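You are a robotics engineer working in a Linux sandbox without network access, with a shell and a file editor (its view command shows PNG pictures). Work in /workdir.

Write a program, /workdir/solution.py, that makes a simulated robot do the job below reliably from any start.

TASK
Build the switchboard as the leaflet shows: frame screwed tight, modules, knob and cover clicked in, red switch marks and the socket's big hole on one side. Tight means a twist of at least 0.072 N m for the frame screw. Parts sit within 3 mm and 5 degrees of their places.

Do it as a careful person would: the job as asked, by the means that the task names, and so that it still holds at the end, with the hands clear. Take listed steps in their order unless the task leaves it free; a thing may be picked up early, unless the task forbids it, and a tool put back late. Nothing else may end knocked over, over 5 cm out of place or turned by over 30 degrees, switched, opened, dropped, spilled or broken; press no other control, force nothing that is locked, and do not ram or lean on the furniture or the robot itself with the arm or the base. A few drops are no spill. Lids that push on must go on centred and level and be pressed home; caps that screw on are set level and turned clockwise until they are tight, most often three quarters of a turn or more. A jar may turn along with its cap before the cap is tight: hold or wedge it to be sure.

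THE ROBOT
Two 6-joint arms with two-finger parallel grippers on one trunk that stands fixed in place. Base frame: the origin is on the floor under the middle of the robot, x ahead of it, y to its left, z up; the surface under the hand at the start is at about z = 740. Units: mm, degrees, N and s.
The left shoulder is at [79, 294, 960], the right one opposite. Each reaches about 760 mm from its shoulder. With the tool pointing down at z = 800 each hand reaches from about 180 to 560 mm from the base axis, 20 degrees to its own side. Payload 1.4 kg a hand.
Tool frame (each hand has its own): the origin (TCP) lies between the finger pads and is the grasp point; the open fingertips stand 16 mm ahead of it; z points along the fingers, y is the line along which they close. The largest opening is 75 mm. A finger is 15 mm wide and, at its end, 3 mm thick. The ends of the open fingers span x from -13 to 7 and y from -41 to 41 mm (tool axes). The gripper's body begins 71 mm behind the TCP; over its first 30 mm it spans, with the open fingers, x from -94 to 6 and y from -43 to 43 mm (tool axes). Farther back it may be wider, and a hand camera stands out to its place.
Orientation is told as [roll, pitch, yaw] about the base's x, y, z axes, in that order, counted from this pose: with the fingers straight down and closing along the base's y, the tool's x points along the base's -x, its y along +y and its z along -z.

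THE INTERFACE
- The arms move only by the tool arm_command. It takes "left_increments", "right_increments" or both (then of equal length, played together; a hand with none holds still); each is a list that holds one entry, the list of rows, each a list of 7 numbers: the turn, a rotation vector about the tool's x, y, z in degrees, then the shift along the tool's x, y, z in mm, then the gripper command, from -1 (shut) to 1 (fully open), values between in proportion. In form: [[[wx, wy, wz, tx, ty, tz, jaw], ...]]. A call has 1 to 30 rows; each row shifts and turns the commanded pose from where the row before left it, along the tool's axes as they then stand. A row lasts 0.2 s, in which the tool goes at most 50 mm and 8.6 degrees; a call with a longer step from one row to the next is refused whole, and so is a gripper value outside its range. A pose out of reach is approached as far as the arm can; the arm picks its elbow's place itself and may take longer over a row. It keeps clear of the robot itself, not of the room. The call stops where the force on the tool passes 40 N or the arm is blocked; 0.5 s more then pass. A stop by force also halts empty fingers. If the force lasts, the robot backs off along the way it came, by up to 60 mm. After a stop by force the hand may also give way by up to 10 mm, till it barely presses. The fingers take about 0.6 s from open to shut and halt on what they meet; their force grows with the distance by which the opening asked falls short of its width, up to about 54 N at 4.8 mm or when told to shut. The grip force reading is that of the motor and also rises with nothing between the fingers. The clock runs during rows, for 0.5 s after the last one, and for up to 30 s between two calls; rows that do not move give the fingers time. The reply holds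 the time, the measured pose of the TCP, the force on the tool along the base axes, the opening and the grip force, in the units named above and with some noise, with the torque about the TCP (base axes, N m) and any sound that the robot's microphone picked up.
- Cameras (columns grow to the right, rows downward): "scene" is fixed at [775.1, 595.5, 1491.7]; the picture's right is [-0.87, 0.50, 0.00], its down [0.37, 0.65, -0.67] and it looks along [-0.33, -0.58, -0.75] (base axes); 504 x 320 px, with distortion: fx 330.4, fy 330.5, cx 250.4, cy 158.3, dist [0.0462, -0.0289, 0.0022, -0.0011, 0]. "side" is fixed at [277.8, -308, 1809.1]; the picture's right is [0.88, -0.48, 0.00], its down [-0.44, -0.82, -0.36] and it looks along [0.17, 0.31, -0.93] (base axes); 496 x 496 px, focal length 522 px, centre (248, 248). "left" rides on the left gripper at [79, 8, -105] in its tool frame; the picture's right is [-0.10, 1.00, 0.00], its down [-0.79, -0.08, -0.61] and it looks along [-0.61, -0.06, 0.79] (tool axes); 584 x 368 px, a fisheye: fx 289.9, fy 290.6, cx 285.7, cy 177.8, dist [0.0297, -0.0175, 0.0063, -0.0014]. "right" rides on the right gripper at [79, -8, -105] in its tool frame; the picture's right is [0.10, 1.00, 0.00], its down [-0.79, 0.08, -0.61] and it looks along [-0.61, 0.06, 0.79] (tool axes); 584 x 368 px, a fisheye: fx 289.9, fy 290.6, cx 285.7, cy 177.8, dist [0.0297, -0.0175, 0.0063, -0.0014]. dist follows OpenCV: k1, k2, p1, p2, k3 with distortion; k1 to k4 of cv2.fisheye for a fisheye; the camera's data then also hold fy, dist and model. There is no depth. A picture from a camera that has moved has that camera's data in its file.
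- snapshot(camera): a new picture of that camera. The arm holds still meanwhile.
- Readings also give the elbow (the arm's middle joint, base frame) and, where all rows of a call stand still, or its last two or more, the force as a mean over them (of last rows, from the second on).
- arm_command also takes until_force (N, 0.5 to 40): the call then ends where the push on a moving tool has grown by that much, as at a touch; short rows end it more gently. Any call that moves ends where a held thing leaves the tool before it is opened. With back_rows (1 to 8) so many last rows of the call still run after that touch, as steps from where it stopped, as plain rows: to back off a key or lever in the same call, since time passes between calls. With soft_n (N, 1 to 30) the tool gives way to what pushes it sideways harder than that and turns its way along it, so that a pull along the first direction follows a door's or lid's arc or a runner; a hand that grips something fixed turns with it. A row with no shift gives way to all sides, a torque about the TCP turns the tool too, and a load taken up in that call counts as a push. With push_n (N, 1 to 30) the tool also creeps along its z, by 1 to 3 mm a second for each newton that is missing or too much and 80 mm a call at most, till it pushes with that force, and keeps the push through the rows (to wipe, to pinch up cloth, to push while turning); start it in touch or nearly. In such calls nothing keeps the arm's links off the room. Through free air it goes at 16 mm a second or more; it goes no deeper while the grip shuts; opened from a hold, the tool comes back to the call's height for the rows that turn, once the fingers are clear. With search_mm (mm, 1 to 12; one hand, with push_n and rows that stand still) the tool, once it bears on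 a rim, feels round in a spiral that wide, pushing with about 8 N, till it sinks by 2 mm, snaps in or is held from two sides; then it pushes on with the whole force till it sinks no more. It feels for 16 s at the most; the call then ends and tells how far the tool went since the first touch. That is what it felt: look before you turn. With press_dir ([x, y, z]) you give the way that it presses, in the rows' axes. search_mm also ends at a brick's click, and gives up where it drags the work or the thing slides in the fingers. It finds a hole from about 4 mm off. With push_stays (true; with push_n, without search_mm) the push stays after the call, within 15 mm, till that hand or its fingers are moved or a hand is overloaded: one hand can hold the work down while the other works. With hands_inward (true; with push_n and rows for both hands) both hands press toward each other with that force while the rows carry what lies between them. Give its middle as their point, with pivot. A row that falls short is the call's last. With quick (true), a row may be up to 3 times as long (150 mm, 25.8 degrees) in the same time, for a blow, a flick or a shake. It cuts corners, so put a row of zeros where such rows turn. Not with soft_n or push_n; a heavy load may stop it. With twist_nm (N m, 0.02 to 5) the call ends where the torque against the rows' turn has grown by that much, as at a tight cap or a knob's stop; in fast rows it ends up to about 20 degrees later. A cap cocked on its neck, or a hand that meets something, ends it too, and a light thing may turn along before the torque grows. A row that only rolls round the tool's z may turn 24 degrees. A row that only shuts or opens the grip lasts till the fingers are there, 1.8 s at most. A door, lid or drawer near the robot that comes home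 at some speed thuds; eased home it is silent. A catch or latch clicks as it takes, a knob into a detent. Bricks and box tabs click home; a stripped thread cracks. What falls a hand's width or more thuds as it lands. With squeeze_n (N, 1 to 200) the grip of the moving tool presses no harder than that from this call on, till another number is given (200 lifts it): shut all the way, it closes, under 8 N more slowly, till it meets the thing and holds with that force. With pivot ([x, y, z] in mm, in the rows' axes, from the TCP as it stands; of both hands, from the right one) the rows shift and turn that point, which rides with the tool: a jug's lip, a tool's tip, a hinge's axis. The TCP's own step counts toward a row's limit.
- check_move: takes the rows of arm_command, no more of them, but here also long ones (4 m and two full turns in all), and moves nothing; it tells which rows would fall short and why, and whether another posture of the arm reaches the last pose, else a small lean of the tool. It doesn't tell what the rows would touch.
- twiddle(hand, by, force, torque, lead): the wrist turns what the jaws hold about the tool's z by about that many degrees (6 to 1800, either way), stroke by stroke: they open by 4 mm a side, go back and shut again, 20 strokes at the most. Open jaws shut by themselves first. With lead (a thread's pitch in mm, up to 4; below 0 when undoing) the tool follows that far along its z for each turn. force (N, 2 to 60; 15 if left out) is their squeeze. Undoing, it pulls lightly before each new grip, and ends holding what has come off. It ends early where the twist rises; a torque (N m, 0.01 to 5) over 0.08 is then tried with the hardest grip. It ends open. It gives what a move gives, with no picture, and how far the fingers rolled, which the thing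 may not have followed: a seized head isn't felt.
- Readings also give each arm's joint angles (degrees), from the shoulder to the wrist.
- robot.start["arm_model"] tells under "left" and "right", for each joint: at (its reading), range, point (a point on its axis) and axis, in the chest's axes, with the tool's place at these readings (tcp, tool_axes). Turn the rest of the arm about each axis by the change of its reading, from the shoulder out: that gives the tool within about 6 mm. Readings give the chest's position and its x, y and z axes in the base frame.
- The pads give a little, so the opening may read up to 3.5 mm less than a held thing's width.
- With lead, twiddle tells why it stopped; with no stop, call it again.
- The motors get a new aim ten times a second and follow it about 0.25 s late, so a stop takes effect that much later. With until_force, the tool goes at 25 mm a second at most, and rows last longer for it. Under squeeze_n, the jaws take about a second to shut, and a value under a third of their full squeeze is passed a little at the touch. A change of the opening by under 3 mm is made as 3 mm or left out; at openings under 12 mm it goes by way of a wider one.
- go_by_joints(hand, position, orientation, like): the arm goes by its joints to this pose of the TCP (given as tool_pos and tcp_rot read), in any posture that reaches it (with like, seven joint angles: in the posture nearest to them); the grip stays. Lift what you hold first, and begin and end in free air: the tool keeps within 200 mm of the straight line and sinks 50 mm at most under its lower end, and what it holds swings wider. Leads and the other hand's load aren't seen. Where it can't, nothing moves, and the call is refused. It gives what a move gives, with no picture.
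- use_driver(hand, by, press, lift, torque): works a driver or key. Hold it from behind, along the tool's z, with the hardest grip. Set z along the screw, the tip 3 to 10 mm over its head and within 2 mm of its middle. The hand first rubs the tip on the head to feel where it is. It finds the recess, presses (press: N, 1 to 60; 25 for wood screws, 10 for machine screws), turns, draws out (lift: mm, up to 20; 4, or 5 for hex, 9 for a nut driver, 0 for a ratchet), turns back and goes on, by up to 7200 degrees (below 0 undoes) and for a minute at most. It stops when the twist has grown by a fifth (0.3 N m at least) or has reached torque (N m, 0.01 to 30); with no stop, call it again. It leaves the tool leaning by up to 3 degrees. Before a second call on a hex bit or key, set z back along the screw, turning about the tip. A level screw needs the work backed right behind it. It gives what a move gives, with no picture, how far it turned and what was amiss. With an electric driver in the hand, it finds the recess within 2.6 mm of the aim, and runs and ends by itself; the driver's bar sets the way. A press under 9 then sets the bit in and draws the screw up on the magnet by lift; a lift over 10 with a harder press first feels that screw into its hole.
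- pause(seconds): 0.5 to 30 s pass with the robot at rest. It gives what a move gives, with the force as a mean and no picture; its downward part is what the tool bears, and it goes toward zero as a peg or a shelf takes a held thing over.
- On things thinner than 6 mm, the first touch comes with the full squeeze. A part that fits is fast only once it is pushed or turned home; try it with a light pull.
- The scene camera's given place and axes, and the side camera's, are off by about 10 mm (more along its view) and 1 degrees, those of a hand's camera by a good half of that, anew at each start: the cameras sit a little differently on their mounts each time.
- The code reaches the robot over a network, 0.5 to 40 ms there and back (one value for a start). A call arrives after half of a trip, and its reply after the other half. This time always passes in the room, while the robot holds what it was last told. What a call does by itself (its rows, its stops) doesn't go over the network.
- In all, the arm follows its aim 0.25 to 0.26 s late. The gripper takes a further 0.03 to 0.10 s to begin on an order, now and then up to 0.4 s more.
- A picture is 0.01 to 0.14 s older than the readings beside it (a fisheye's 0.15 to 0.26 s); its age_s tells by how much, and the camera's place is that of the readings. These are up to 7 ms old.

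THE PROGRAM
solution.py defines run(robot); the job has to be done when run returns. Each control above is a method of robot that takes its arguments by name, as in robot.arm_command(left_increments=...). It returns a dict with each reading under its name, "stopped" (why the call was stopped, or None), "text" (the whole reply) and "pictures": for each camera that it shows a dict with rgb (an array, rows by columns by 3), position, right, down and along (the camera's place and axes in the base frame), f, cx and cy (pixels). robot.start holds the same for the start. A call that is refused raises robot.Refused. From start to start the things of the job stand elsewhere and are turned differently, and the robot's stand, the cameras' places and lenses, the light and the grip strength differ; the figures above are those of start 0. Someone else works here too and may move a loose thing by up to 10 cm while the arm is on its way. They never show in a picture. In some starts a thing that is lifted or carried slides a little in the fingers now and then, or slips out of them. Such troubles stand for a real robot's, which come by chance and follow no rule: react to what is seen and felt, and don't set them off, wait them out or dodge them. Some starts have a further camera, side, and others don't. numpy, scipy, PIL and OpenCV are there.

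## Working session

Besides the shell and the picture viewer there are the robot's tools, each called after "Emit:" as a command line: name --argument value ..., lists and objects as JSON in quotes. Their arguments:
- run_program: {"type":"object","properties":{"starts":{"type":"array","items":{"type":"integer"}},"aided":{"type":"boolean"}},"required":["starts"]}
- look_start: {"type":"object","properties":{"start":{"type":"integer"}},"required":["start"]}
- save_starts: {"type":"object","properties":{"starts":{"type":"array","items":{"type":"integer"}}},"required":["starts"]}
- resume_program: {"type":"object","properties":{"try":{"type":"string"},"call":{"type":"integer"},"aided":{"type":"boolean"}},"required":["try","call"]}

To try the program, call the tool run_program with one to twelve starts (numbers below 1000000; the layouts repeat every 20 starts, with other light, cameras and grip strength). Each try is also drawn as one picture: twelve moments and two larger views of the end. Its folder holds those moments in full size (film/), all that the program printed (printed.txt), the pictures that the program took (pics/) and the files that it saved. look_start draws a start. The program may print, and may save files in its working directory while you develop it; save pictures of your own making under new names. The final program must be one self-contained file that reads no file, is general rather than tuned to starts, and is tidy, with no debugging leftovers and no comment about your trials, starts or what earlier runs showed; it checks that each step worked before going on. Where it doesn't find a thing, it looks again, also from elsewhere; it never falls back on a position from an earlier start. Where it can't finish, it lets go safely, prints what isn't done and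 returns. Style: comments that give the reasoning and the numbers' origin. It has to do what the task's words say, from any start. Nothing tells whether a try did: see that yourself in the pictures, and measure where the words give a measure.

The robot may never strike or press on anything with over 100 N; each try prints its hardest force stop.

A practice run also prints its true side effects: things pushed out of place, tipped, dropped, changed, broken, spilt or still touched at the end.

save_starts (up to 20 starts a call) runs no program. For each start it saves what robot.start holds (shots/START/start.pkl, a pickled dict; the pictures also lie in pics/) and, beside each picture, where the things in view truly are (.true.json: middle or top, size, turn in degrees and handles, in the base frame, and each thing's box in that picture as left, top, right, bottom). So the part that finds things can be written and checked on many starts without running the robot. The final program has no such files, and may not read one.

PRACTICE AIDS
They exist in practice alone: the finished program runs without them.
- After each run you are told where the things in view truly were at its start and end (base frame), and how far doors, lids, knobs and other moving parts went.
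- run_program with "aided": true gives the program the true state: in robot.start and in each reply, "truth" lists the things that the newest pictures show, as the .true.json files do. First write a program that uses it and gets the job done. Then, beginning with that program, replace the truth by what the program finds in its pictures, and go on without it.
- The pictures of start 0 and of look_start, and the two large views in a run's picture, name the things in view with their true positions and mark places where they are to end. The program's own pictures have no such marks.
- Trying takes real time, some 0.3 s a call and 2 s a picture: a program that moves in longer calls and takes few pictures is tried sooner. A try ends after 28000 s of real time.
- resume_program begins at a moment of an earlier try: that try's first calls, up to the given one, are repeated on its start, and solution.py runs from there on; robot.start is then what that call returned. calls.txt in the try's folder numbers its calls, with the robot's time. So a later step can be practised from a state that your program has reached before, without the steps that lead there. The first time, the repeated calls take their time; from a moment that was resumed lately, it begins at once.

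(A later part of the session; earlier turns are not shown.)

```bash
cd /workdir && cat src/10_base.py src/20_shapes.py
```

```text
"""Build the switchboard of the leaflet with two soft arms and their hand cameras."""
import re
from collections import namedtuple
from functools import partial
from itertools import product

import cv2
import numpy as np
from scipy.spatial import ConvexHull
from scipy.spatial.transform import Rotation


class Trouble(Exception):
    """A step did not work out; the text says what was seen or felt."""


# A picture that shows too little can also make a fit fail in its arithmetic.
TROUBLES = (Trouble, ArithmeticError, LookupError, ValueError)

# ----------------------------------------------------------------------------
# Poses: 4 x 4 matrices, in mm and degrees
# ----------------------------------------------------------------------------

FINGERS_DOWN = np.diag([-1.0, 1.0, -1.0])  # the tool's axes at roll = pitch = yaw = 0


def turn(degrees):
    """The rotation matrix of a rotation vector."""
    return cv2.Rodrigues(np.radians(np.asarray(degrees, float)))[0]


def angles(matrix):
    """The rotation vector of a rotation matrix."""
    return Rotation.from_matrix(matrix).as_rotvec(degrees=True)


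def pose(place=(0, 0, 0), axes=None):
    result = np.eye(4)
    result[:3, 3] = place
    if axes is not None:
        result[:3, :3] = axes
    return result


def upright(x, y, z, yaw=0.0):
    return pose((x, y, z), turn((0, 0, yaw)))


def inverse(frame):
    return pose(-frame[:3, :3].T @ frame[:3, 3], frame[:3, :3].T)


def apply(frame, points):
    return np.asarray(points, float) @ frame[:3, :3].T + frame[:3, 3]


def moved(frame, step):
    """The frame after a shift and a turn (six numbers) along its own axes."""
    return frame @ pose(step[:3], turn(step[3:]))


def between(start, end):
    """The step that moved() needs to get from start to end."""
    step = inverse(start) @ end
    return np.r_[step[:3, 3], angles(step[:3, :3])]


def carried(frame, other):
    """The matrix that takes a small step of frame to the step of another that is fixed to it."""
    return np.stack([between(other, moved(frame, 0.01 * step) @ inverse(frame) @ other)
                     for step in np.eye(6)], 1) / 0.01


def raised(frame, height):
    return pose((0, 0, height)) @ frame


def yaw_of(frame):
    return float(np.degrees(np.arctan2(frame[1, 0], frame[0, 0])))


def tilt_of(frame):
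    return float(np.degrees(np.arccos(np.clip(frame[2, 2], -1, 1))))


def norm(vector):
    return float(np.linalg.norm(vector))


def spread(*sigmas):
    """The covariance of independent errors."""
    return np.diag(np.square(np.array(sigmas, float)))


# ----------------------------------------------------------------------------
# The things, as boxes and upright cylinders
# ----------------------------------------------------------------------------

# Typical colours in neutral light.  Only the sense of their differences counts.
COLOURS = {
    'board': (122, 110, 102), 'teal': (102, 160, 155), 'dark': (72, 68, 70),
    'white': (245, 232, 225), 'grey': (150, 145, 145), 'red': (219, 60, 50),
    'yellow': (255, 200, 58), 'wood': (175, 132, 88), 'hole': (25, 25, 25),
    'steel': (150, 145, 135), 'core': (75, 68, 66),
}
MATERIALS = list(COLOURS)
PALETTE = np.array(list(COLOURS.values()), float)
STEEL = MATERIALS.index('steel')  # mirrors its surroundings: may look bright or dark
BEVELLED = MATERIALS.index('teal')  # case and cover have no sharp edges
# Brightness, red against green, and yellow against blue.
OPPONENTS = np.array([[0.35, 0.45, 0.2], [1, -1, 0], [0.4, 0.4, -0.8]], np.float32)
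TOP, ROUND = 2, 3  # kinds of face; 0 and 1 look along x and y


def shaded(material, face):
    """The expected colours; the light comes from above, so sides are dimmer."""
    return PALETTE[material] * np.where(face == TOP, 1, 0.6)[..., None]


class Shape:
    """A rigid thing.  Its origin is in the middle of its foot, z points up.

    boxes: (material, middle x, middle y, size x, size y, bottom, top)
    cylinders: (material, middle x, middle y, diameter, bottom, top)
    """

    def __init__(self, boxes=(), cylinders=(), pitch=1.0):
        box = np.array([b[1:] for b in boxes], float).reshape(-1, 6)
        self.low = np.c_[box[:, :2] - box[:, 2:4] / 2, box[:, 4]]
        self.high = np.c_[box[:, :2] + box[:, 2:4] / 2, box[:, 5]]
        rod = np.array([c[1:] for c in cylinders], float).reshape(-1, 5) * [1, 1, 0.5, 1, 1]
        self.rods = rod
        self.material = np.array([MATERIALS.index(p[0]) for p in [*boxes, *cylinders]])
        self.least = np.r_[self.low, np.c_[rod[:, :2] - rod[:, 2:3], rod[:, 3]]].min(0)
        self.most = np.r_[self.high, np.c_[rod[:, :2] + rod[:, 2:3], rod[:, 4]]].max(0)
        self.corners = np.array(list(product(*zip(self.least, self.most))))
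        self.pitch = pitch  # distance between the points along an edge
        edges = [*self._box_edges(), *self._rims()]
        self.points = np.vstack([points for points, _ in edges])
        self.tangents = np.vstack([tangents for _, tangents in edges])

    def _box_edges(self):
        axis = np.eye(3)
        for low, high, material in zip(self.low, self.high, self.material):
            for along in range(3):
                i, j = (along + 1) % 3, (along + 2) % 3
                places = np.arange(low[along] + 1, high[along] - 0.5, self.pitch)
                for side_i, side_j in ((0, 0), (0, 1), (1, 0), (1, 1)):
                    points = np.zeros((len(places), 3))
                    points[:, along] = places
                    points[:, i], points[:, j] = (low, high)[side_i][i], (low, high)[side_j][j]
                    out_i, out_j = (side_i - 0.5) * 0.1 * axis[i], (side_j - 0.5) * 0.1 * axis[j]
                    a, b, c = (self.inside(points + d)
                               for d in (out_i - out_j, out_j - out_i, out_i + out_j))
                    # Where two boxes join flush, or inside the solid, there is no edge.
                    flush = (c < 0) & (np.maximum(a, b) == material) & (np.minimum(a, b) < 0)
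                    buried = (a >= 0) & (b >= 0) & (c >= 0)
                    points = points[~flush & ~buried]
                    yield points, np.tile(axis[along], (len(points), 1))

    def _rims(self):
        for x, y, radius, bottom, top in self.rods:
            count = max(16, int(2 * np.pi * radius / self.pitch))
            t = np.linspace(0, 2 * np.pi, count, endpoint=False)
            for z in (top, bottom) if top - bottom > 0.5 else (top,):
                yield (np.c_[x + radius * np.cos(t), y + radius * np.sin(t), 0 * t + z],
                       np.c_[-np.sin(t), np.cos(t), 0 * t])

    def inside(self, points):
        """The material at each point, or -1."""
        rod, z = self.rods, points[:, 2:]
        in_box = ((points[:, None] > self.low) & (points[:, None] < self.high)).all(2)
        in_rod = np.linalg.norm(points[:, None, :2] - rod[:, :2], axis=2) < rod[:, 2]
        hits = np.c_[in_box, in_rod & (z > rod[:, 3]) & (z < rod[:, 4])]
        return np.where(hits.any(1), self.material[hits.argmax(1)], -1)

    def edges(self, eye):
        """Edge points and their directions, with the cylinders' outlines from that eye."""
        points, tangents = [self.points], [self.tangents]
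        for x, y, radius, bottom, top in self.rods:
            away = eye[:2] - [x, y]
            z = np.arange(bottom + 0.7, top - 0.5, self.pitch)
            for side in (-1, 1) if norm(away) > radius else ():
                t = np.arctan2(away[1], away[0]) + side * np.arccos(radius / norm(away)) + 0 * z
                points.append(np.c_[x + radius * np.cos(t), y + radius * np.sin(t), z])
                tangents.append(np.tile([0, 0, 1.0], (len(z), 1)))
        return np.vstack(points), np.vstack(tangents)

    def hit(self, eye, rays):
        """For each ray: the distance to the first face met, its material and its kind."""
        distance = np.full(len(rays), np.inf)
        material, face = np.zeros((2, len(rays)), int)
        slope = 1 / np.where(np.abs(rays) < 1e-9, 1e-9, rays)
        a, b = (self.least - eye) * slope, (self.most - eye) * slope
        leave = np.maximum(a, b).min(1)
        near = np.flatnonzero((np.minimum(a, b).max(1) <= leave) & (leave > 0))
        if not len(near):
            return distance, material, face
        rays, slope = rays[near], slope[near]
        a, b = (self.low - eye) * slope[:, None], (self.high - eye) * slope[:, None]
        enter, leave = np.minimum(a, b).max(2), np.maximum(a, b).min(2)
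        faces = np.minimum(a, b).argmax(2)
        if len(self.rods):
            rod = self.rods
            offset = eye[:2] - rod[:, :2]
            square = (rays[:, :2] ** 2).sum(1)[:, None] + 1e-12
            middle = -rays[:, :2] @ offset.T / square
            half = middle ** 2 - ((offset ** 2).sum(1) - rod[:, 2] ** 2) / square
            half = np.sign(half) * np.sqrt(np.abs(half))
            a, b = (rod[:, 3] - eye[2]) * slope[:, 2:], (rod[:, 4] - eye[2]) * slope[:, 2:]
            enter = np.c_[enter, np.maximum(middle - half, np.minimum(a, b))]
            leave = np.c_[leave, np.minimum(middle + half, np.maximum(a, b))]
            faces = np.c_[faces, np.where(np.minimum(a, b) > middle - half, TOP, ROUND)]
        enter = np.where((enter <= leave) & (enter > 0), enter, np.inf)
        first = np.arange(len(near)), enter.argmin(1)
        distance[near], face[near] = enter[first], faces[first]
        material[near] = self.material[first[1]]
        return distance, material, face


# The sizes below were measured by fitting these shapes to hand camera pictures.
# Case, frame and cover have their length along y; the narrow slots lie toward +y.
SIDES = (-1, 1)
HOLE_Y = 147.5      # the screw holes, from the middle
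BOSS_TOP = 34.0     # the frame rests on bosses and corner pads of this height
FRAME_HEIGHT = 9.6
CORE_HEIGHT = 20.0  # a module's core goes through its slot; its cap rests on the frame
CAP_TOP = 30.0
SCREW_SHANK, SCREW_TOP = 17.5, 21.5
COVER_TOP, COVER_END = 10.7, 151.85  # the middle of the strips at the window's ends
RIBS = [112.5 - 25 * k for k in range(7)] + [-87.5]


def module(material, width=24, boxes=(), cylinders=()):
    return Shape([('core', 0, 0, 43.6, width - 2.2, 0, CORE_HEIGHT),
                  (material, 0, 0, 50, width, CORE_HEIGHT, CAP_TOP), *boxes], cylinders)


SHAPES = {
    'case': Shape(
        [('teal', 0, 0, 71, 323, 0, 3)]
        + [('teal', s * 34, 0, 4, 324, 0, 38) for s in SIDES]
        + [('teal', s * 35, 0, 2, 324, 38, 40) for s in SIDES]
        + [('teal', 0, s * 160, 71, 4, 0, 38) for s in SIDES]
        + [('teal', 0, s * 161, 71, 2, 38, 40) for s in SIDES]
        + [('teal', s * 28, t * 150.5, 12, 19, 0, BOSS_TOP) for s in SIDES for t in SIDES],
        [('teal', 0, s * HOLE_Y, 16, 0, BOSS_TOP) for s in SIDES]
        + [('hole', 0, s * HOLE_Y, 5, BOSS_TOP, BOSS_TOP + 0.05) for s in SIDES], 1.5),
    'rails': Shape(
        [('wood', s * 41, 0, 8, 230, 0, 7.3) for s in SIDES]
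        + [('wood', 0, s * 166.7, 51, 8, 0, 7.3) for s in SIDES], pitch=2),
    'frame': Shape(
        [('dark', s * 26.65, 0, 8.7, 314, 0, FRAME_HEIGHT) for s in SIDES]
        + [('dark', 0, s * 146.65, 62, 20.7, 0, FRAME_HEIGHT) for s in SIDES]
        + [('dark', 0, y, 46, 2.4, 0, FRAME_HEIGHT) for y in RIBS],
        [('hole', 0, s * HOLE_Y, 5.6, FRAME_HEIGHT, FRAME_HEIGHT + 0.05) for s in SIDES], 1.5),
    'cover': Shape(  # a plate with a window, on a skirt
        [('teal', s * 38, 0, 4, 332, 0, 7.8) for s in SIDES]
        + [('teal', 0, s * 164, 79, 4, 0, 7.8) for s in SIDES]
        + [('teal', s * 31.6, 0, 10.8, 332, 7.5, COVER_TOP) for s in SIDES]
        + [('teal', 0, s * COVER_END, 74, 28.3, 7.5, COVER_TOP) for s in SIDES], pitch=1.5),
    'fuse': module('dark', cylinders=[('dark', 0, 0, 15.4, CAP_TOP, 33)]),
    'indicator': module('red', cylinders=[('red', 0, 0, 15.4, CAP_TOP, 32.3)]),
    'bell': module('yellow', cylinders=[('yellow', 0, 0, 15.4, CAP_TOP, 33)]),
    # The red mark and the big hole lie toward +x.
    'switch': module('white', boxes=[('white', 0, 0, 40.5, 19, CAP_TOP, 33.5),
                                     ('red', 15.3, 0, 5.5, 14, 33.5, 33.6)]),
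    'socket': module('white', 49, cylinders=[
        ('hole', x, y, diameter, CAP_TOP, CAP_TOP + 0.05)
        for x, y, diameter in ((12.5, 0, 8.5), (-8.8, 10.5, 6), (-8.8, -10.5, 6))]),
    'dimmer': module('grey', 49, cylinders=[('steel', 0, 0, 6, CAP_TOP, 40)]),
    'knob': Shape(cylinders=[('white', 0, 0, 28, 0, 14.3)]),
    'screw': Shape(cylinders=[('steel', 0, 0, 5, 0, SCREW_SHANK),
                              ('steel', 0, 0, 9, SCREW_SHANK, SCREW_TOP)], pitch=0.6),
    'block': Shape([('wood', 0, 0, 24, 64, 0, 7.4)]),
}

# The hand, measured likewise.  A finger's points are given along the tool's x, outward
# from its pad, and along the tool's z.
FINGER_TIP = np.array([4.6, 0.0, 17.0])  # lowest when the tool stands or leans forward
FINGER_OUTLINE = np.array([(-49.8, 2.15, -35.1), (-6.9, -0.35, 12.7), (4.6, 0.55, 17.0),
                           (6.9, 2.4, 14.6), (6.55, 7.46, -12.1), (6.55, 23.4, -50.3)])
# Hulls, a millimetre too large, of what the hand hides from its camera.
FINGER_HULLS = [ConvexHull(points).equations for points in (
    [(8, -0.8, 17.5), (8, 3.6, 16.5), (-8.5, -0.8, 14), (-8.5, 3.6, 14),
     (8, 8.8, -12), (8, -0.8, -12), (-30, 8.8, -12), (-30, -0.8, -12)],
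    [(8, 8.8, -12), (8, -0.8, -12), (-30, 8.8, -12), (-30, -0.8, -12), (8, 25, -50),
     (8, 27, -72), (8, -0.8, -72), (-84, 1, -72), (-84, 27, -72), (-64, 25, -50)])]
PALM_HULL = ConvexHull([(x, y, z) for x in (9, -94) for y in (-52, 52)
                        for z in (-62.5, -100)]).equations


def hand_hit(tool, width, eye, rays):
    """For each ray the distance to the hand."""
    eye, rays = apply(inverse(tool), eye), rays @ tool[:3, :3]
    distance = np.full(len(rays), np.inf)
    pieces = [(hull, side, width / 2) for hull in FINGER_HULLS for side in SIDES]
    for hull, side, outward in pieces + [(PALM_HULL, 1, 0)]:
        mirror = np.array([1, side, 1])
        rate = (rays * mirror) @ hull[:, :3].T
        gap = hull[:, :3] @ (eye * mirror - [0, outward, 0]) + hull[:, 3]
        at = -gap / np.where(np.abs(rate) < 1e-9, 1e-9, rate)
        enter = np.where(rate < 0, at, -np.inf).max(1)
        leave = np.where(rate > 0, at, np.inf).min(1)
        distance = np.where((enter <= leave) & (enter > 0), np.minimum(distance, enter), distance)
    return distance
```

```bash
cd /workdir && cat src/60_handling.py
```

```text
# ----------------------------------------------------------------------------
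# Finding, picking, inserting and pressing
# ----------------------------------------------------------------------------

SMALL_THINGS = {'fuse': 1, 'indicator': 1, 'switch': 4, 'bell': 1, 'dimmer': 1, 'socket': 1,
                'knob': 1, 'block': 1}
LONG_THINGS = {'frame': 1, 'cover': 1}
# Places of the left tool, mirrored for the right one, from which its camera overlooks that
# half of the table, with an opening each: the fingers then hide something else every time.
VIEWS = ((440, 80, 920, 75), (450, 170, 910, 40), (460, 280, 910, 75), (560, 280, 855, 10))
MORE_VIEWS = ((540, 150, 870, 75), (470, 370, 915, 10), (330, 300, 920, 75), (330, 100, 920, 10))
LEANS = range(0, 55, 5)  # a leaning hand reaches farther: 4 mm a degree
HEADROOM = 42.0  # over the highest part; the arm hangs 13 mm under its aim and dips as it goes
TOUCH = 10.0     # mm of lead: about 3 N more than friction takes
PRESS = 30.0     # N; a push fit takes up to about 25
TRIES = 6

# How far things move unseen, in mm and degrees along and about their own axes.
NUDGED = spread(4, 4, 0, 0, 0, 3)            # a loose thing since it was last seen
GRIPPED = spread(0.4, 0.2, 0.4, 0.7, 3, 0.5)  # about the pads, as they close
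LET_GO = spread(1.5, 1.5, 1.5, 2, 2, 2)
ASTRAY = spread(5, 5, 4, 4, 6, 3)            # a thing that is not seen where it was let go
JOSTLED = spread(0.7, 0.7, 0, 0, 0, 0.2)     # the case has play between its rails


def grasp(x, y, z, lean, yaw=0.0):
    """The tool's pose on a thing, with the middle between the fingertips at that point."""
    axes = hand_axes(lean, yaw)
    return pose(np.array([x, y, z]) - axes @ FINGER_TIP, axes)


def either_way(x, y, z):
    """Grasps for a thing that may lie either way round, the most upright ones first."""
    return [upright(0, 0, 0, yaw) @ grasp(x, y, z, lean) for lean in LEANS for yaw in (0, 180)]


def distance(first, second):
    return norm(first[:3, 3] - second[:3, 3])


def lowest(arm, tool):
    """The height of the lowest point of the fingers and of what they hold."""
    points = [FINGER_TIP]
    if arm.held is not None:
        points += list(apply(arm.held.grip, arm.held.shape.corners))
    return apply(tool, points)[:, 2].min()


class Handling:
    """What the two arms can do with the things of the scene."""

    def __init__(self, robot):
        self.robot = robot
        self.left, self.right = self.arms = Arm(robot, 'left'), Arm(robot, 'right')
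        self.scene = Scene(self.arms)
        self.built = []  # the parts that are in the case

    @property
    def snaps(self):
        return self.left.snaps + self.right.snaps

    def one(self, kind):
        return self.scene.of_kind(kind)[0]

    def nearer_first(self, place):
        """The arms; the nearer one reaches better, is stiffer and presses harder."""
        return sorted(self.arms, key=lambda arm: norm(place[:3, 3] - arm.chain.points[0]))

    # -- getting about

    def travel_height(self):
        tops = [apply(thing.pose, thing.shape.corners)[:, 2].max()
                for thing in self.scene.things if thing.grip is None]
        return max([BOARD_TOP + 45] + tops) + HEADROOM

    def go(self, arm, goal):
        """Rise, go across, and come down on goal."""
        arm.parked = False
        way = [arm.pose, goal]
        gaps = [self.travel_height() - lowest(arm, tool) for tool in way]
        way = [arm.drawn_in(raised(tool, gap)) for tool, gap in zip(way, gaps) if gap > 3]
        for tool in way + [goal]:
            # A light arm that sticks for a moment is taken for blocked; it gets a second go.
            if arm.move(tool)['stopped'] and arm.move(tool, pace=16)['stopped']:
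                raise Trouble(f'the {arm.name} arm was stopped: {arm.reply["stopped"]}')

    def park(self, arm):
        if not arm.parked:
            self.go(arm, pose((300, arm.side * 330, 930), hand_axes(0)))
            arm.parked = True

    def travel(self, arm, goal):
        """Go there with the other arm out of the way."""
        self.park(self.left if arm is self.right else self.right)
        self.go(arm, goal)

    def close_in(self, arm, goal, heights):
        """Come down on a goal, which is asked for anew after a look from each height."""
        self.travel(arm, arm.drawn_in(raised(goal(), heights[0] + 8)))
        for height in heights:
            arm.nudge(raised(goal(), height))
            arm.rest()
            self.scene.look(arm)

    def creep(self, arm, goal, heights):
        """Come down through these heights over goal; a touch on the way ends it."""
        for height in heights:
            if arm.nudge(raised(goal, height))['stopped'] or arm.lead > TOUCH:
                return

    def look_again(self, arm):
        """Look after the hand has been at the case."""
        self.scene.loosen([self.one('case'), *self.built], JOSTLED)
        return self.scene.look(arm)

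    def withdraw(self, arm, height=25):
        arm.rise(height)
        self.look_again(arm)

    # -- finding

    def stand_over(self, arm, x, y, z, opening):
        """Bring the tool there, as upright as the arm's reach allows."""
        lean = next((lean for lean in LEANS
                     if arm.joints_for(pose((x + 15, y, z), hand_axes(lean))) is not None), 35)
        arm.open_to(opening)
        self.travel(arm, arm.drawn_in(pose((x, y, z), hand_axes(lean))))
        arm.rest()

    def survey(self):
        """Look over the board with both hands, and find the things and the cameras' errors."""
        pictures = []
        for arm in self.right, self.left:
            first = Picture(self.robot.start['pictures'][arm.name])
            first.width, own = self.robot.start[f'{arm.name}_grip_width'], []
            for x, y, z, opening in VIEWS + MORE_VIEWS:
                if len(own) >= len(VIEWS) and self.scene.things:
                    break
                self.stand_over(arm, x, arm.side * y, z, opening)
                picture = arm.picture()
                own.append(picture)
                if len(own) <= 2:
                    arm.mount = fit_mount([first] + own, arm.given_mount)
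                    picture.pose, picture.mount = arm.pose @ arm.mount, arm.mount
                if self.scene.things:
                    self.scene.look(arm, picture)
                else:
                    self.scene.search_case(arm, picture)
                if self.scene.things:
                    self.scene.search([picture], SMALL_THINGS)
                    pictures.append(self.scene.look(arm, picture))
        if not self.scene.things:
            raise Trouble('the case is not to be seen')
        self.scene.search(pictures, LONG_THINGS)

    def search(self, wanted, near=None):
        """Look from one place after another, first near a given one, till nothing is missing."""
        views = [(arm, x, arm.side * y, z, opening) for arm in self.arms
                 for x, y, z, opening in MORE_VIEWS + VIEWS]
        if near is not None:
            x, y = near[:2, 3]
            views.sort(key=lambda view: norm(np.array(view[1:3]) - [x - 40, y]))
        pictures = []
        for view in views:
            if not self.scene.missing(wanted):
                return
            self.stand_over(*view)
            pictures.append(self.scene.look(view[0]))
            self.scene.search(pictures[-3:], wanted)
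        if self.scene.missing(wanted):
            raise Trouble(f'not to be seen: {", ".join(self.scene.missing(wanted))}')

    def find_again(self, thing):
        """Look for a thing round the place where it should be.  Returns whether it is seen."""
        expected = thing.pose
        for offset in (-25, 0, 85), (-50, 30, 110), (-50, -30, 110):
            arm = self.nearer_first(expected)[0]
            self.stand_over(arm, *expected[:3, 3] + offset, WIDE_OPEN)
            thing.pose = expected
            self.scene.put(thing, ASTRAY)
            self.scene.look(arm)
            if thing.quality >= SEEN + 0.1:
                return True
        self.scene.forget(thing)
        return False

    def loose(self, kind):
        """The loose thing of that kind that is nearest to the case."""
        counts = {**SMALL_THINGS, **LONG_THINGS}
        if kind in counts:
            self.search({kind: counts[kind]}, self.scene.last_seen.get(kind))
        things = [thing for thing in self.scene.of_kind(kind) if thing not in self.built]
        if not things:
            raise Trouble(f'no loose {kind} is to be seen')
        return min(things, key=lambda thing: distance(thing.pose, self.one('case').pose))

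    # -- picking and placing

    def choose(self, arms, grips, *places):
        """The first grip, and an arm, with which a thing is reached at all these places, with
        room to come down on them from above."""
        for grip in grips:
            for arm in arms:
                if all(arm.has_room(raised(place @ grip, height))
                       for place in places for height in (0, 50)):
                    return arm, grip
        raise Trouble('no arm reaches both the part and its place')

    def pick(self, arm, thing, grip, width, play=GRIPPED):
        """Take a thing that is that wide at the grip, and see how it sits in the fingers."""
        arm.open_to(width + 15)
        self.scene.loosen([thing], NUDGED * (0.1 if thing.kind == 'screw' else 1))
        self.travel(arm, arm.drawn_in(raised(thing.pose @ grip, 53)))
        for height in 45, 20:
            arm.nudge(raised(thing.pose @ grip, height))
            arm.rest()
            self.scene.look(arm)
            if thing.quality < SEEN:
                self.scene.forget(thing)
                raise Trouble(f'the {thing.kind} is no longer where it was')
        # Now and then the joints stick and then jump by some millimetres.
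        for _ in range(3):
            self.creep(arm, thing.pose @ grip, (12, 6, 3, 1, 0))
            off = between(grip, inverse(thing.pose) @ arm.pose)
            if norm(off[:3]) < 3:
                break
            arm.ease()
            arm.rise(22)
            self.scene.look(arm)
        else:
            raise Trouble(f'the fingers do not get to their place on the {thing.kind}')
        arm.grip(0, squeeze_n=200)
        if not width - 4.5 < arm.width < width + 2:
            raise Trouble(f'the fingers closed to {arm.width} mm on the {thing.kind}')
        # The pads centre the thing between them and turn it square to their faces.
        arm.hold(thing, inverse(moved(grip, off * [1, 0, 1, 0, 1, 0])), play)
        arm.rise(25)
        self.scene.look(arm)

    def release(self, arm, more=10):
        """Stop pushing, and open by that much."""
        thing = arm.held
        arm.ease()
        arm.let_go()
        self.scene.put(thing, LET_GO)
        arm.grip(arm.width + more)

    def feel_around(self, arm, point, reach):
        """Slide a point of the tool over a rim under a light push, in a spiral out and back.
        The tool trails its aim by some millimetres, so it circles less widely than that."""
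        middle = arm.pushing(raised(arm.aim, arm.lead - 3), 1.5, point)
        t = np.linspace(0, 1, 60)
        radius, phase = reach * np.sin(np.pi * t) ** 0.7, 2 * np.pi * 7.5 * t
        arm.send([pose((x, y, 0)) @ middle
                  for x, y in zip(radius * np.cos(phase), radius * np.sin(phase))])

    def sink(self, arm, rim, depth, reach=4.5):
        """Lower the held thing, feeling for the way if it meets something.  Returns whether its
        foot has got that deep under rim."""
        goal = rim @ inverse(arm.held.grip)

        def height():
            return between(rim, arm.pose @ arm.held.grip)[2]

        beyond = -depth - 1.5
        self.creep(arm, goal, [*np.arange(beyond, height() - 2, 1.8)[::-1], beyond])
        if height() > -depth:
            arm.ease()
            arm.nudge(raised(goal, height()))
            self.feel_around(arm, arm.held.grip[:3, 3], reach)
            self.creep(arm, goal, (beyond, beyond))
        return height() < -depth

    def insert(self, arm, rim, depth=3):
        """Bring the held thing's foot that deep into the opening whose mouth is at rim()."""
        thing = arm.held

        def goal():
            return rim() @ inverse(thing.grip)

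        self.close_in(arm, goal, (24, 12))
        for attempt in range(TRIES):
            if self.sink(arm, rim(), depth, 4.5 + attempt % 3 * 1.5):
                return
            arm.ease()
            arm.rise(17 + depth)
            arm.nudge(raised(goal(), 11))
            arm.rest()
            self.look_again(arm)
        raise Trouble(f'the {thing.kind} does not go in')

    # -- pressing

    def touch(self, where, opening):
        """Set the two fingertips on where(), that far apart along its x, so that they keep the
        part level.  Leaning by 15 degrees they lie under the soft wrist, which suits a push."""
        tips = [grasp(0, 0, 0, lean, yaw) for lean in LEANS if lean >= 15 for yaw in (90, -90)]
        arm, tip = self.choose(self.nearer_first(where())[:1], tips, where())
        arm.open_to(opening)
        self.close_in(arm, lambda: where() @ tip, (12,))
        self.creep(arm, where() @ tip, (6, 3, 1, -1))
        return arm

    def drag(self, arm, shift):
        """Draw what lies under the fingertips along by that level shift.  The pads give and
        skid, so they go half as far again."""
        goal = pose(1.5 * shift * [1, 1, 0]) @ arm.pose
        for _ in range(2 * TRIES):
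            goal[2, 3] = arm.pose[2, 3] + (arm.lead - TOUCH) / 2
            if norm((goal - arm.pose)[:2, 3]) < 0.7 or arm.nudge(goal)['stopped']:
                break
        arm.ease()

    def bear_down(self, arm):
        """Push straight down with the fingertips until something snaps, and ease off again.
        The push grows only while the part does not yield."""
        start = raised(arm.aim, max(0.0, arm.lead - 3))
        first, snaps = apply(arm.pose, FINGER_TIP), self.snaps
        force, gone = 4.0, np.zeros(3)
        while force <= PRESS and self.snaps == snaps and gone[2] > -30:
            # The aim follows the tool as it sinks, and counters its drift to the side.
            aim = arm.pushing(pose(gone * [-1, -1, 1] - [0, 0, 1]) @ start, force, FINGER_TIP)
            if arm.send(arm.line(arm.aim, aim, 8) + [aim])['stopped']:
                return
            before, gone = gone, apply(arm.pose, FINGER_TIP) - first
            force += 2.6 * (before[2] - gone[2] < 2)
        arm.send(arm.line(arm.aim, raised(start, gone[2] + 0.1 * force), 16))

    # -- when a step has gone wrong

    def put_back(self, arm):
        """Return the held thing to where it was picked up."""
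        thing = arm.held
        self.close_in(arm, lambda: thing.home @ inverse(thing.grip), (30, 18))
        if thing.kind == 'screw':  # it stands in a hole of the block
            self.insert(arm, lambda: raised(thing.home, SHAPES['block'].most[2]))
        self.creep(arm, thing.home @ inverse(thing.grip), (12, 8, 5, 3, 1.5, 0))
        self.release(arm)

    def clear_hands(self):
        """Leave both hands empty and in free air."""
        for arm in self.arms:
            if arm.held is not None and arm.has_lost():
                self.scene.forget(arm.let_go())
            if arm.held is not None:
                arm.ease()
                arm.rise(20)
                self.put_back(arm)
            if not arm.parked:
                arm.ease()
                arm.grip(min(WIDE_OPEN, arm.width + 10))
                arm.rise(30)
```

```bash
cd /workdir && cat src/50_scene.py
```

```text
# ----------------------------------------------------------------------------
# What is known of the scene
# ----------------------------------------------------------------------------

# The table is at about 740 and the board is 8 mm thick.  An error here is harmless: it is
# taken up by the arms' feet, as all poses are measured against the things on the board.
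BOARD_TOP = 748.0
AREA = (250, 800, -600, 600)  # x and y range in which the arms could get at anything
# For each kind: its material, the height of its broad top face, the height of the foot over
# the board, and the turns and the shifts along y after which most of its edges still fit.
Looks = namedtuple('Looks', 'material top foot turns shifts', defaults=(0, (0,), (0,)))
LOOKS = {
    'case': Looks('teal', 39),
    'cover': Looks('teal', 9, 10, (0,), (0, -28, 28)),
    'frame': Looks('dark', FRAME_HEIGHT, 10, (0, 180), (0, -25, 25)),
    'bell': Looks('yellow', CAP_TOP),
    'indicator': Looks('red', CAP_TOP),
    'socket': Looks('white', CAP_TOP, 0, (0, 90, 180, 270)),
    'switch': Looks('white', CAP_TOP, 0, (0, 180)),
    'dimmer': Looks('grey', CAP_TOP, 0, (0, 90)),
    'knob': Looks('white', 14.3),
    'block': Looks('wood', 7.4),
    'fuse': Looks('dark', CAP_TOP),
}
STANDING = spread(4, 4, 0.2, 0.2, 0.2, 4)  # a thing just found, flat on the board
SLID = spread(0.5, 0.2, 4, 0.7, 7, 0.5)    # a thing that has slid down or swung in the pads
# The share of a thing's edges that a picture shows.  Chance gives about 0.2, a thing of a
# like shape up to 0.55.
SEEN, SURELY_SEEN = 0.45, 0.65
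LIKE = 0.5  # the least correlation with its expected colours


class Thing:
    def __init__(self, kind, where):
        self.kind, self.shape, self.pose = kind, SHAPES[kind], where
        self.quality = 0.0  # of its fit in the last picture
        self.grip = self.grip_covariance = None  # while held: its pose in the tool frame
        self.home = where   # where it was picked up

    def about_pads(self, covariance):
        """The covariance of its pose for one that holds at the fingertips."""
        lever = carried(pose(apply(inverse(self.grip), FINGER_TIP)), np.eye(4))
        return lever @ covariance @ lever.T

    def hit(self, eye, rays):
        return self.shape.hit(apply(inverse(self.pose), eye), rays @ self.pose[:3, :3])

    def covers(self, points, margin=0.0):
        """Which points lie over or under the thing."""
        flat = apply(inverse(self.pose), points)[..., :2]
        return (np.abs(flat) < self.shape.most[:2] + margin).all(-1)


def log_colour(rgb):
    """Opponent colours of the logarithm: their differences stay the same in a shadow."""
    return np.log(np.asarray(rgb, np.float32) + 12) @ OPPONENTS.T


def likeness(pictures, thing, scene):
    """The correlation between the pictures and the colours expected on and round the thing."""
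    corners = np.array(list(product(*zip(thing.shape.least - 3, thing.shape.most + 3))))
    sums = np.zeros(3)
    for picture in pictures:
        box = picture.project(apply(thing.pose, corners))
        low, high = np.clip([box.min(0), box.max(0)], 0, picture.size)
        gap = max(1.0, np.sqrt(np.prod(high - low) / 5000))
        pixels = np.stack(np.meshgrid(*map(np.arange, low, high, (gap, gap))), -1).reshape(-1, 2)
        pixels = pixels[picture.shows(pixels)]
        rays = picture.rays(pixels)
        distance, material, face = picture.cast(rays, scene)
        own = thing.hit(picture.pose[:3, 3], rays)[0]
        use = np.isinf(distance) | (own <= distance)
        if (use & np.isfinite(own)).sum() >= 20:
            expected = log_colour(shaded(material[use], face[use]))
            seen = log_colour(sample(picture.rgb, pixels[use]))
            expected, seen = expected - expected.mean(0), seen - seen.mean(0)
            sums += gap ** 2 * np.array([(expected * seen).sum(), norm(expected) ** 2, norm(seen) ** 2])
    return float(sums[0] / np.sqrt(sums[1] * sums[2] + 1e-9))


class Plan:
    """A picture laid out as a map at any height, to search it for outlines."""

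    CELL = 2.0

    def __init__(self, picture):
        self.picture, self.maps = picture, {}
        x, y = np.meshgrid(np.arange(*AREA[:2], self.CELL), np.arange(*AREA[2:], self.CELL),
                           indexing='ij')
        self.grid = np.stack([x, y, 0 * x], -1)
        width, height = picture.size
        coarse = np.stack(np.meshgrid(np.arange(0, width, 4.0), np.arange(0, height, 4.0)), -1)
        hand = np.isfinite(picture.hand_distance(picture.rays(coarse.reshape(-1, 2))))
        self.hand = hand.reshape(coarse.shape[:2]).astype(np.float32)
        self.colour = log_colour(cv2.GaussianBlur(picture.rgb, (0, 0), 0.7))

    def at(self, z):
        """The map at that height; what the picture does not show is NaN."""
        if z not in self.maps:
            pixels = self.picture.project(self.grid + [0, 0, z])
            colour = sample(self.colour, pixels).astype(np.float32)
            colour[~self.picture.shows(pixels) | (sample(self.hand, pixels / 4)[..., 0] > 0.2)] = np.nan
            self.maps[z] = colour
        return self.maps[z]

    def candidates(self, kind, others, count):
        """Merit and pose of places where the colour steps all round as from board to thing."""
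        looks, half = LOOKS[kind], SHAPES[kind].most[:2]
        foot = BOARD_TOP + looks.foot
        top, ground = self.at(foot + looks.top), self.at(foot)
        step = log_colour(COLOURS[looks.material]) - log_colour(COLOURS['board'])
        if len(SHAPES[kind].low):
            t = np.linspace(-0.8, 0.8, 5)[:, None]
            normals = np.repeat([(1, 0), (-1, 0), (0, 1), (0, -1)], len(t), 0)
            rim = (normals + np.tile(t, (4, 1)) * np.abs(normals[:, ::-1])) * half
            yaws = np.arange(-90, 90, min(10, np.degrees(4 / half.max())))
        else:
            t = np.linspace(0, 2 * np.pi, 20, endpoint=False)
            normals = np.c_[np.cos(t), np.sin(t)]
            rim, yaws = normals * half, [0]

        # Until the camera is known, the map's scale may be off by some percent.
        depth = np.maximum(4, 0.07 * np.abs((rim * normals).sum(1)))[:, None]

        def agreement(seen):
            along = seen @ step / norm(step) ** 2
            across = np.linalg.norm(seen - along[..., None] * step, axis=-1) / norm(step)
            return np.clip(2 * along, -0.5, 1) * np.exp(-(across / (0.35 + 0.5 * np.abs(along))) ** 2)

        def merit(cells, yaw):
            rotation = turn((0, 0, yaw))[:2, :2]
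            inner, outer = (
                np.rint((rim + side * depth * normals) @ rotation.T / self.CELL).astype(int)
                for side in SIDES)
            inner, outer = (tuple(np.clip(cells[:, None] + offsets, 0, np.array(top.shape[:2]) - 1).T)
                            for offsets in (inner, outer))
            # Toward the camera the thing's side shows, and the board begins at its foot.
            toward = self.picture.pose[:2, 3] - self.grid[inner][..., :2]
            facing = (toward * (normals @ rotation.T)[:, None]).sum(-1) > 0
            good = agreement(top[inner] - np.where(facing[..., None], ground[outer], top[outer]))
            return np.where(np.isnan(good), 0.3, good).mean(0)

        # Only places that have more of the thing's colour than their surroundings are tried.
        size = half.min() / self.CELL
        shown = np.isfinite(top[..., :1]).astype(np.float32)
        around = cv2.blur(np.nan_to_num(top), (61, 61)) / (cv2.blur(shown, (61, 61))[..., None] + 1e-6)
        tint = np.nan_to_num(np.maximum(agreement(top - around), 0))
        tint = cv2.GaussianBlur(tint, (0, 0), size if half.max() > 100 else size / 2)
        for other in others:
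            tint[other.covers(self.grid + [0, 0, foot], 4)] = 0
        stride = 2 if half.max() > 100 else 1
        tint = tint[::stride, ::stride]
        cells = stride * np.argwhere(tint > max(0.1, np.sort(tint, None)[-5000]))
        scores = np.array([merit(cells, yaw) for yaw in yaws]).reshape(len(yaws), -1)
        best, found = scores.max(0), []
        while len(found) < count and len(best) and best.max() > 0.35:
            k = best.argmax()
            near = np.linalg.norm(cells - cells[k], axis=1) * self.CELL < 1.5 * half.min()
            x, y, _ = self.grid[tuple(cells[near & (best > best[k] - 0.04)].T)].mean(0)
            found.append((best[k], upright(x, y, foot, yaws[scores[:, k].argmax()])))
            best[near] = 0
        return found


def fit_alone(pictures, thing, scene, covariance, prior=None):
    """Fit one thing with the cameras taken as known.  Returns its new covariance."""
    prior = thing.pose if prior is None else prior
    for reach, sigmas in ((5, (2.5, 1.8, 1.3)), (3, (1.0, 0.8, 0.7))):
        outlines = [Outline(picture, thing, scene).search(reach) for picture in pictures]
        posterior = fine_fit(outlines, [thing], [prior], covariance, sigmas)
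    matched = np.concatenate([outline.matched() for outline in outlines])
    thing.quality = float(matched.mean()) if len(matched) >= 12 else 0.0
    return posterior


class Scene:
    """The things' poses and the arms' errors, as one Kalman filter fed by the hand cameras."""

    def __init__(self, arms):
        self.arms, self.things = arms, []
        self.slots, self.covariance = {}, np.zeros((0, 0))
        self.last_seen = {}  # for each kind, where one went missing
        for arm in arms:
            self.enter(arm, spread(*ERROR_SIGMAS))

    def enter(self, owner, covariance):
        """Start the bookkeeping on an arm or a thing, or start it afresh."""
        if owner not in self.slots:
            self.slots[owner] = len(self.covariance) + np.arange(len(covariance))
            self.covariance = np.pad(self.covariance, (0, len(covariance)))
        slot = self.slots[owner]
        self.covariance[slot] = self.covariance[:, slot] = 0
        self.covariance[np.ix_(slot, slot)] = covariance

    def put(self, thing, covariance):
        if thing not in self.things:
            self.things.append(thing)
        self.enter(thing, covariance)
        return thing

    def forget(self, thing):
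        self.things.remove(thing)
        self.last_seen[thing.kind] = thing.pose

    def loosen(self, things, covariance):
        """Allow that these things have moved together, along the first one's axes."""
        gains = np.vstack([carried(things[0].pose, thing.pose) for thing in things])
        slot = np.concatenate([self.slots[t] for t in things])
        self.covariance[np.ix_(slot, slot)] += gains @ covariance @ gains.T

    def of_kind(self, kind):
        return [thing for thing in self.things if thing.kind == kind]

    def carry_along(self, arm, tool):
        if arm.held is not None:
            arm.held.pose = tool @ arm.held.grip

    def look(self, arm, picture=None):
        """Take a picture and correct the arm's error and the poses of all that it shows."""
        picture = picture or arm.picture()
        local, keep = self.slots[arm][LOCAL], arm.nearness(arm.reading)
        arm.error[LOCAL] *= keep
        arm.looked_at = arm.reading
        self.covariance[local] *= keep
        self.covariance[:, local] *= keep
        self.covariance[np.ix_(local, local)] += (1.05 - keep ** 2) * spread(*LOCAL_SIGMAS)
        for each in self.arms:
            self.carry_along(each, each.pose)
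        camera_gains = arm.camera_gains()
        priors = {picture: arm.pose @ arm.mount, **{thing: thing.pose for thing in self.things}}

        def link(things):
            """The matrix that takes the filter's state to the camera's and these things' steps."""
            matrix = np.zeros((6 + 6 * len(things), len(self.covariance)))
            matrix[:6, self.slots[arm]] = camera_gains
            for k, thing in enumerate(things, 1):
                matrix[6 * k:6 * k + 6, self.slots[thing]] = np.eye(6)
            covariance = matrix @ self.covariance @ matrix.T
            covariance[:6, :6] += spread(0.4, 0.4, 0.4, 0.15, 0.15, 0.15)  # the arm trembles
            return matrix, covariance

        def outlines(things, gap=2.5):
            self.carry_along(arm, picture.pose @ inverse(arm.mount))
            found = [Outline(picture, thing, self.things, gap) for thing in things]
            return [outline for outline in found if len(outline.points) >= 30 / gap]

        def blur(found, mover, covariance):
            """By how many pixels the edges may be off."""
            gains = np.vstack([outline.gains_of(mover) for outline in found])
            return np.sqrt(np.mean((gains @ covariance * gains).sum(1)))

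        for thing in self.things:
            thing.quality = 0.0
        found = outlines([thing for thing in self.things if thing.grip is None], 5)
        if found:
            covariance = link([])[1]
            for scale in (1.0, 0.4, 0.15):
                if blur(found, picture, covariance * scale) > 1.8:
                    rough_fit(found, picture, covariance * scale)
                    found = outlines([outline.thing for outline in found], 5)
        for outline in found:
            covariance = link([outline.thing])[1][6:, 6:]
            if blur([outline], outline.thing, covariance) > 2.5:
                rough_fit([outline], outline.thing, covariance, 900)
        for reach, sigmas, least in ((6, (3, 2, 1.5, 1), 0.3), (3, (1, 0.8, 0.7), SEEN), (0, (0.7,), 0)):
            if reach:
                found = [outline.search(reach) for outline in outlines([o.thing for o in found])]
            movers = [picture] + [outline.thing for outline in found]
            matrix, prior = link(movers[1:])
            posterior = fine_fit(found, movers, [priors[m] for m in movers], prior, sigmas)
            for outline in found:
                outline.thing.quality = float(outline.matched().mean())
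            found = [outline for outline in found if outline.thing.quality >= least]

        # The fit stands for a measurement; pass it on to all that is correlated with it.
        gain = self.covariance @ matrix.T @ np.linalg.inv(prior)
        change = gain @ np.concatenate([between(priors[m], m.pose) for m in movers])
        self.covariance -= gain @ (prior - posterior) @ gain.T
        self.covariance = (self.covariance + self.covariance.T) / 2
        for each in self.arms:
            each.error += change[self.slots[each]]
        for thing in self.things:
            thing.pose = moved(priors[thing], change[self.slots[thing]])

        tool = picture.pose @ inverse(arm.mount)
        self.carry_along(arm, tool)
        if arm.held is not None:
            self.fit_held(picture, arm.held, tool)
            self.carry_along(arm, arm.pose)
        return picture

    def fit_held(self, picture, held, tool):
        """See how a thing sits in the fingers.  One camera tells its depth poorly, so it is
        taken to have slid only if it no longer fits, and that fits clearly better."""
        prior = held.pose
        covariance = fit_alone([picture], held, self.things, held.grip_covariance)
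        if held.quality < SEEN + 0.1:
            fits = [(held.quality + 0.15, held.quality, held.pose, covariance)]
            wide = held.grip_covariance + held.about_pads(SLID)
            for rough in False, True:
                held.pose = prior
                if rough:
                    rough_fit([Outline(picture, held, self.things)], held, wide)
                covariance = fit_alone([picture], held, self.things, wide, prior)
                fits.append((held.quality, held.quality, held.pose, covariance))
            _, held.quality, held.pose, covariance = max(fits, key=lambda fit: fit[0])
        if held.quality >= SEEN:
            held.grip, held.grip_covariance = inverse(tool) @ held.pose, covariance

    def spot(self, pictures, wanted, rough=False):
        """Things in the pictures that are not yet in the scene, up to a count for each kind."""
        plans, found = [Plan(picture) for picture in pictures], []
        for kind, count in wanted.items():
            # The cover shows fewer of its bevelled edges, but nothing else is like it.
            strictness = 0.78 if kind == 'cover' else 1
            covariance = STANDING + spread(0, 0, 0.2 * LOOKS[kind].foot, 0, 0, 0)
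            if rough:  # the camera's own error shows as a raised or tilted thing
                covariance = spread(10, 10, 15, 3, 3, 3)
            guesses = [guess for plan in plans
                       for guess in plan.candidates(kind, self.things, count + 2)]
            tried = []
            for _, guess in sorted(guesses, key=lambda entry: -entry[0]):
                if len(tried) == count + 2 or any(norm((guess - t)[:3, 3]) < 12 for t in tried):
                    continue
                tried.append(guess)
                for yaw, shift in product(LOOKS[kind].turns, LOOKS[kind].shifts):
                    thing = Thing(kind, moved(guess, (0, shift, 0, 0, 0, yaw)))
                    scene = self.things + [thing]
                    outlines = [Outline(picture, thing, scene, 4) for picture in pictures]
                    if rough_fit(outlines, thing, covariance, 1500) > 0.1:
                        fit_alone(pictures, thing, scene, covariance)
                    if thing.quality >= strictness * SURELY_SEEN:
                        like = likeness(pictures, thing, scene)
                        found += [(thing.quality + like, thing)] * (like >= strictness * LIKE)
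        spotted = []
        for _, thing in sorted(found, key=lambda entry: -entry[0]):
            if (sum(other.kind == thing.kind for other in spotted) < wanted[thing.kind]
                    and not any(other.covers(thing.pose[:3, 3]) or thing.covers(other.pose[:3, 3])
                                for other in spotted)):
                spotted.append(thing)
        return spotted

    def missing(self, wanted):
        counts = {kind: count - len(self.of_kind(kind)) for kind, count in wanted.items()}
        return {kind: count for kind, count in counts.items() if count > 0}

    def search(self, pictures, wanted):
        """Add those of the wanted things, a count for each kind, that the pictures show."""
        for thing in self.spot(pictures, self.missing(wanted)) if self.missing(wanted) else ():
            self.put(thing, spread(3, 3, 0.2 + 0.15 * LOOKS[thing.kind].foot, 0.2, 0.2, 2))

    def search_case(self, arm, picture):
        """The case comes first, as the cameras are located by it.  It lies between rails."""
        for case in self.spot([picture], {'case': 1}, rough=True):
            flat = upright(*case.pose[:2, 3], BOARD_TOP, yaw_of(case.pose))
            picture.pose, case.pose = flat @ inverse(case.pose) @ picture.pose, flat
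            self.put(case, spread(0.1, 0.1, 0.1, 0.02, 0.02, 0.02))
            self.put(Thing('rails', flat), spread(1, 1, 0.1, 0.1, 0.1, 0.3))
            self.loosen(self.things, spread(20, 20, 0, 0, 0, 4))
            self.look(arm, picture)
```

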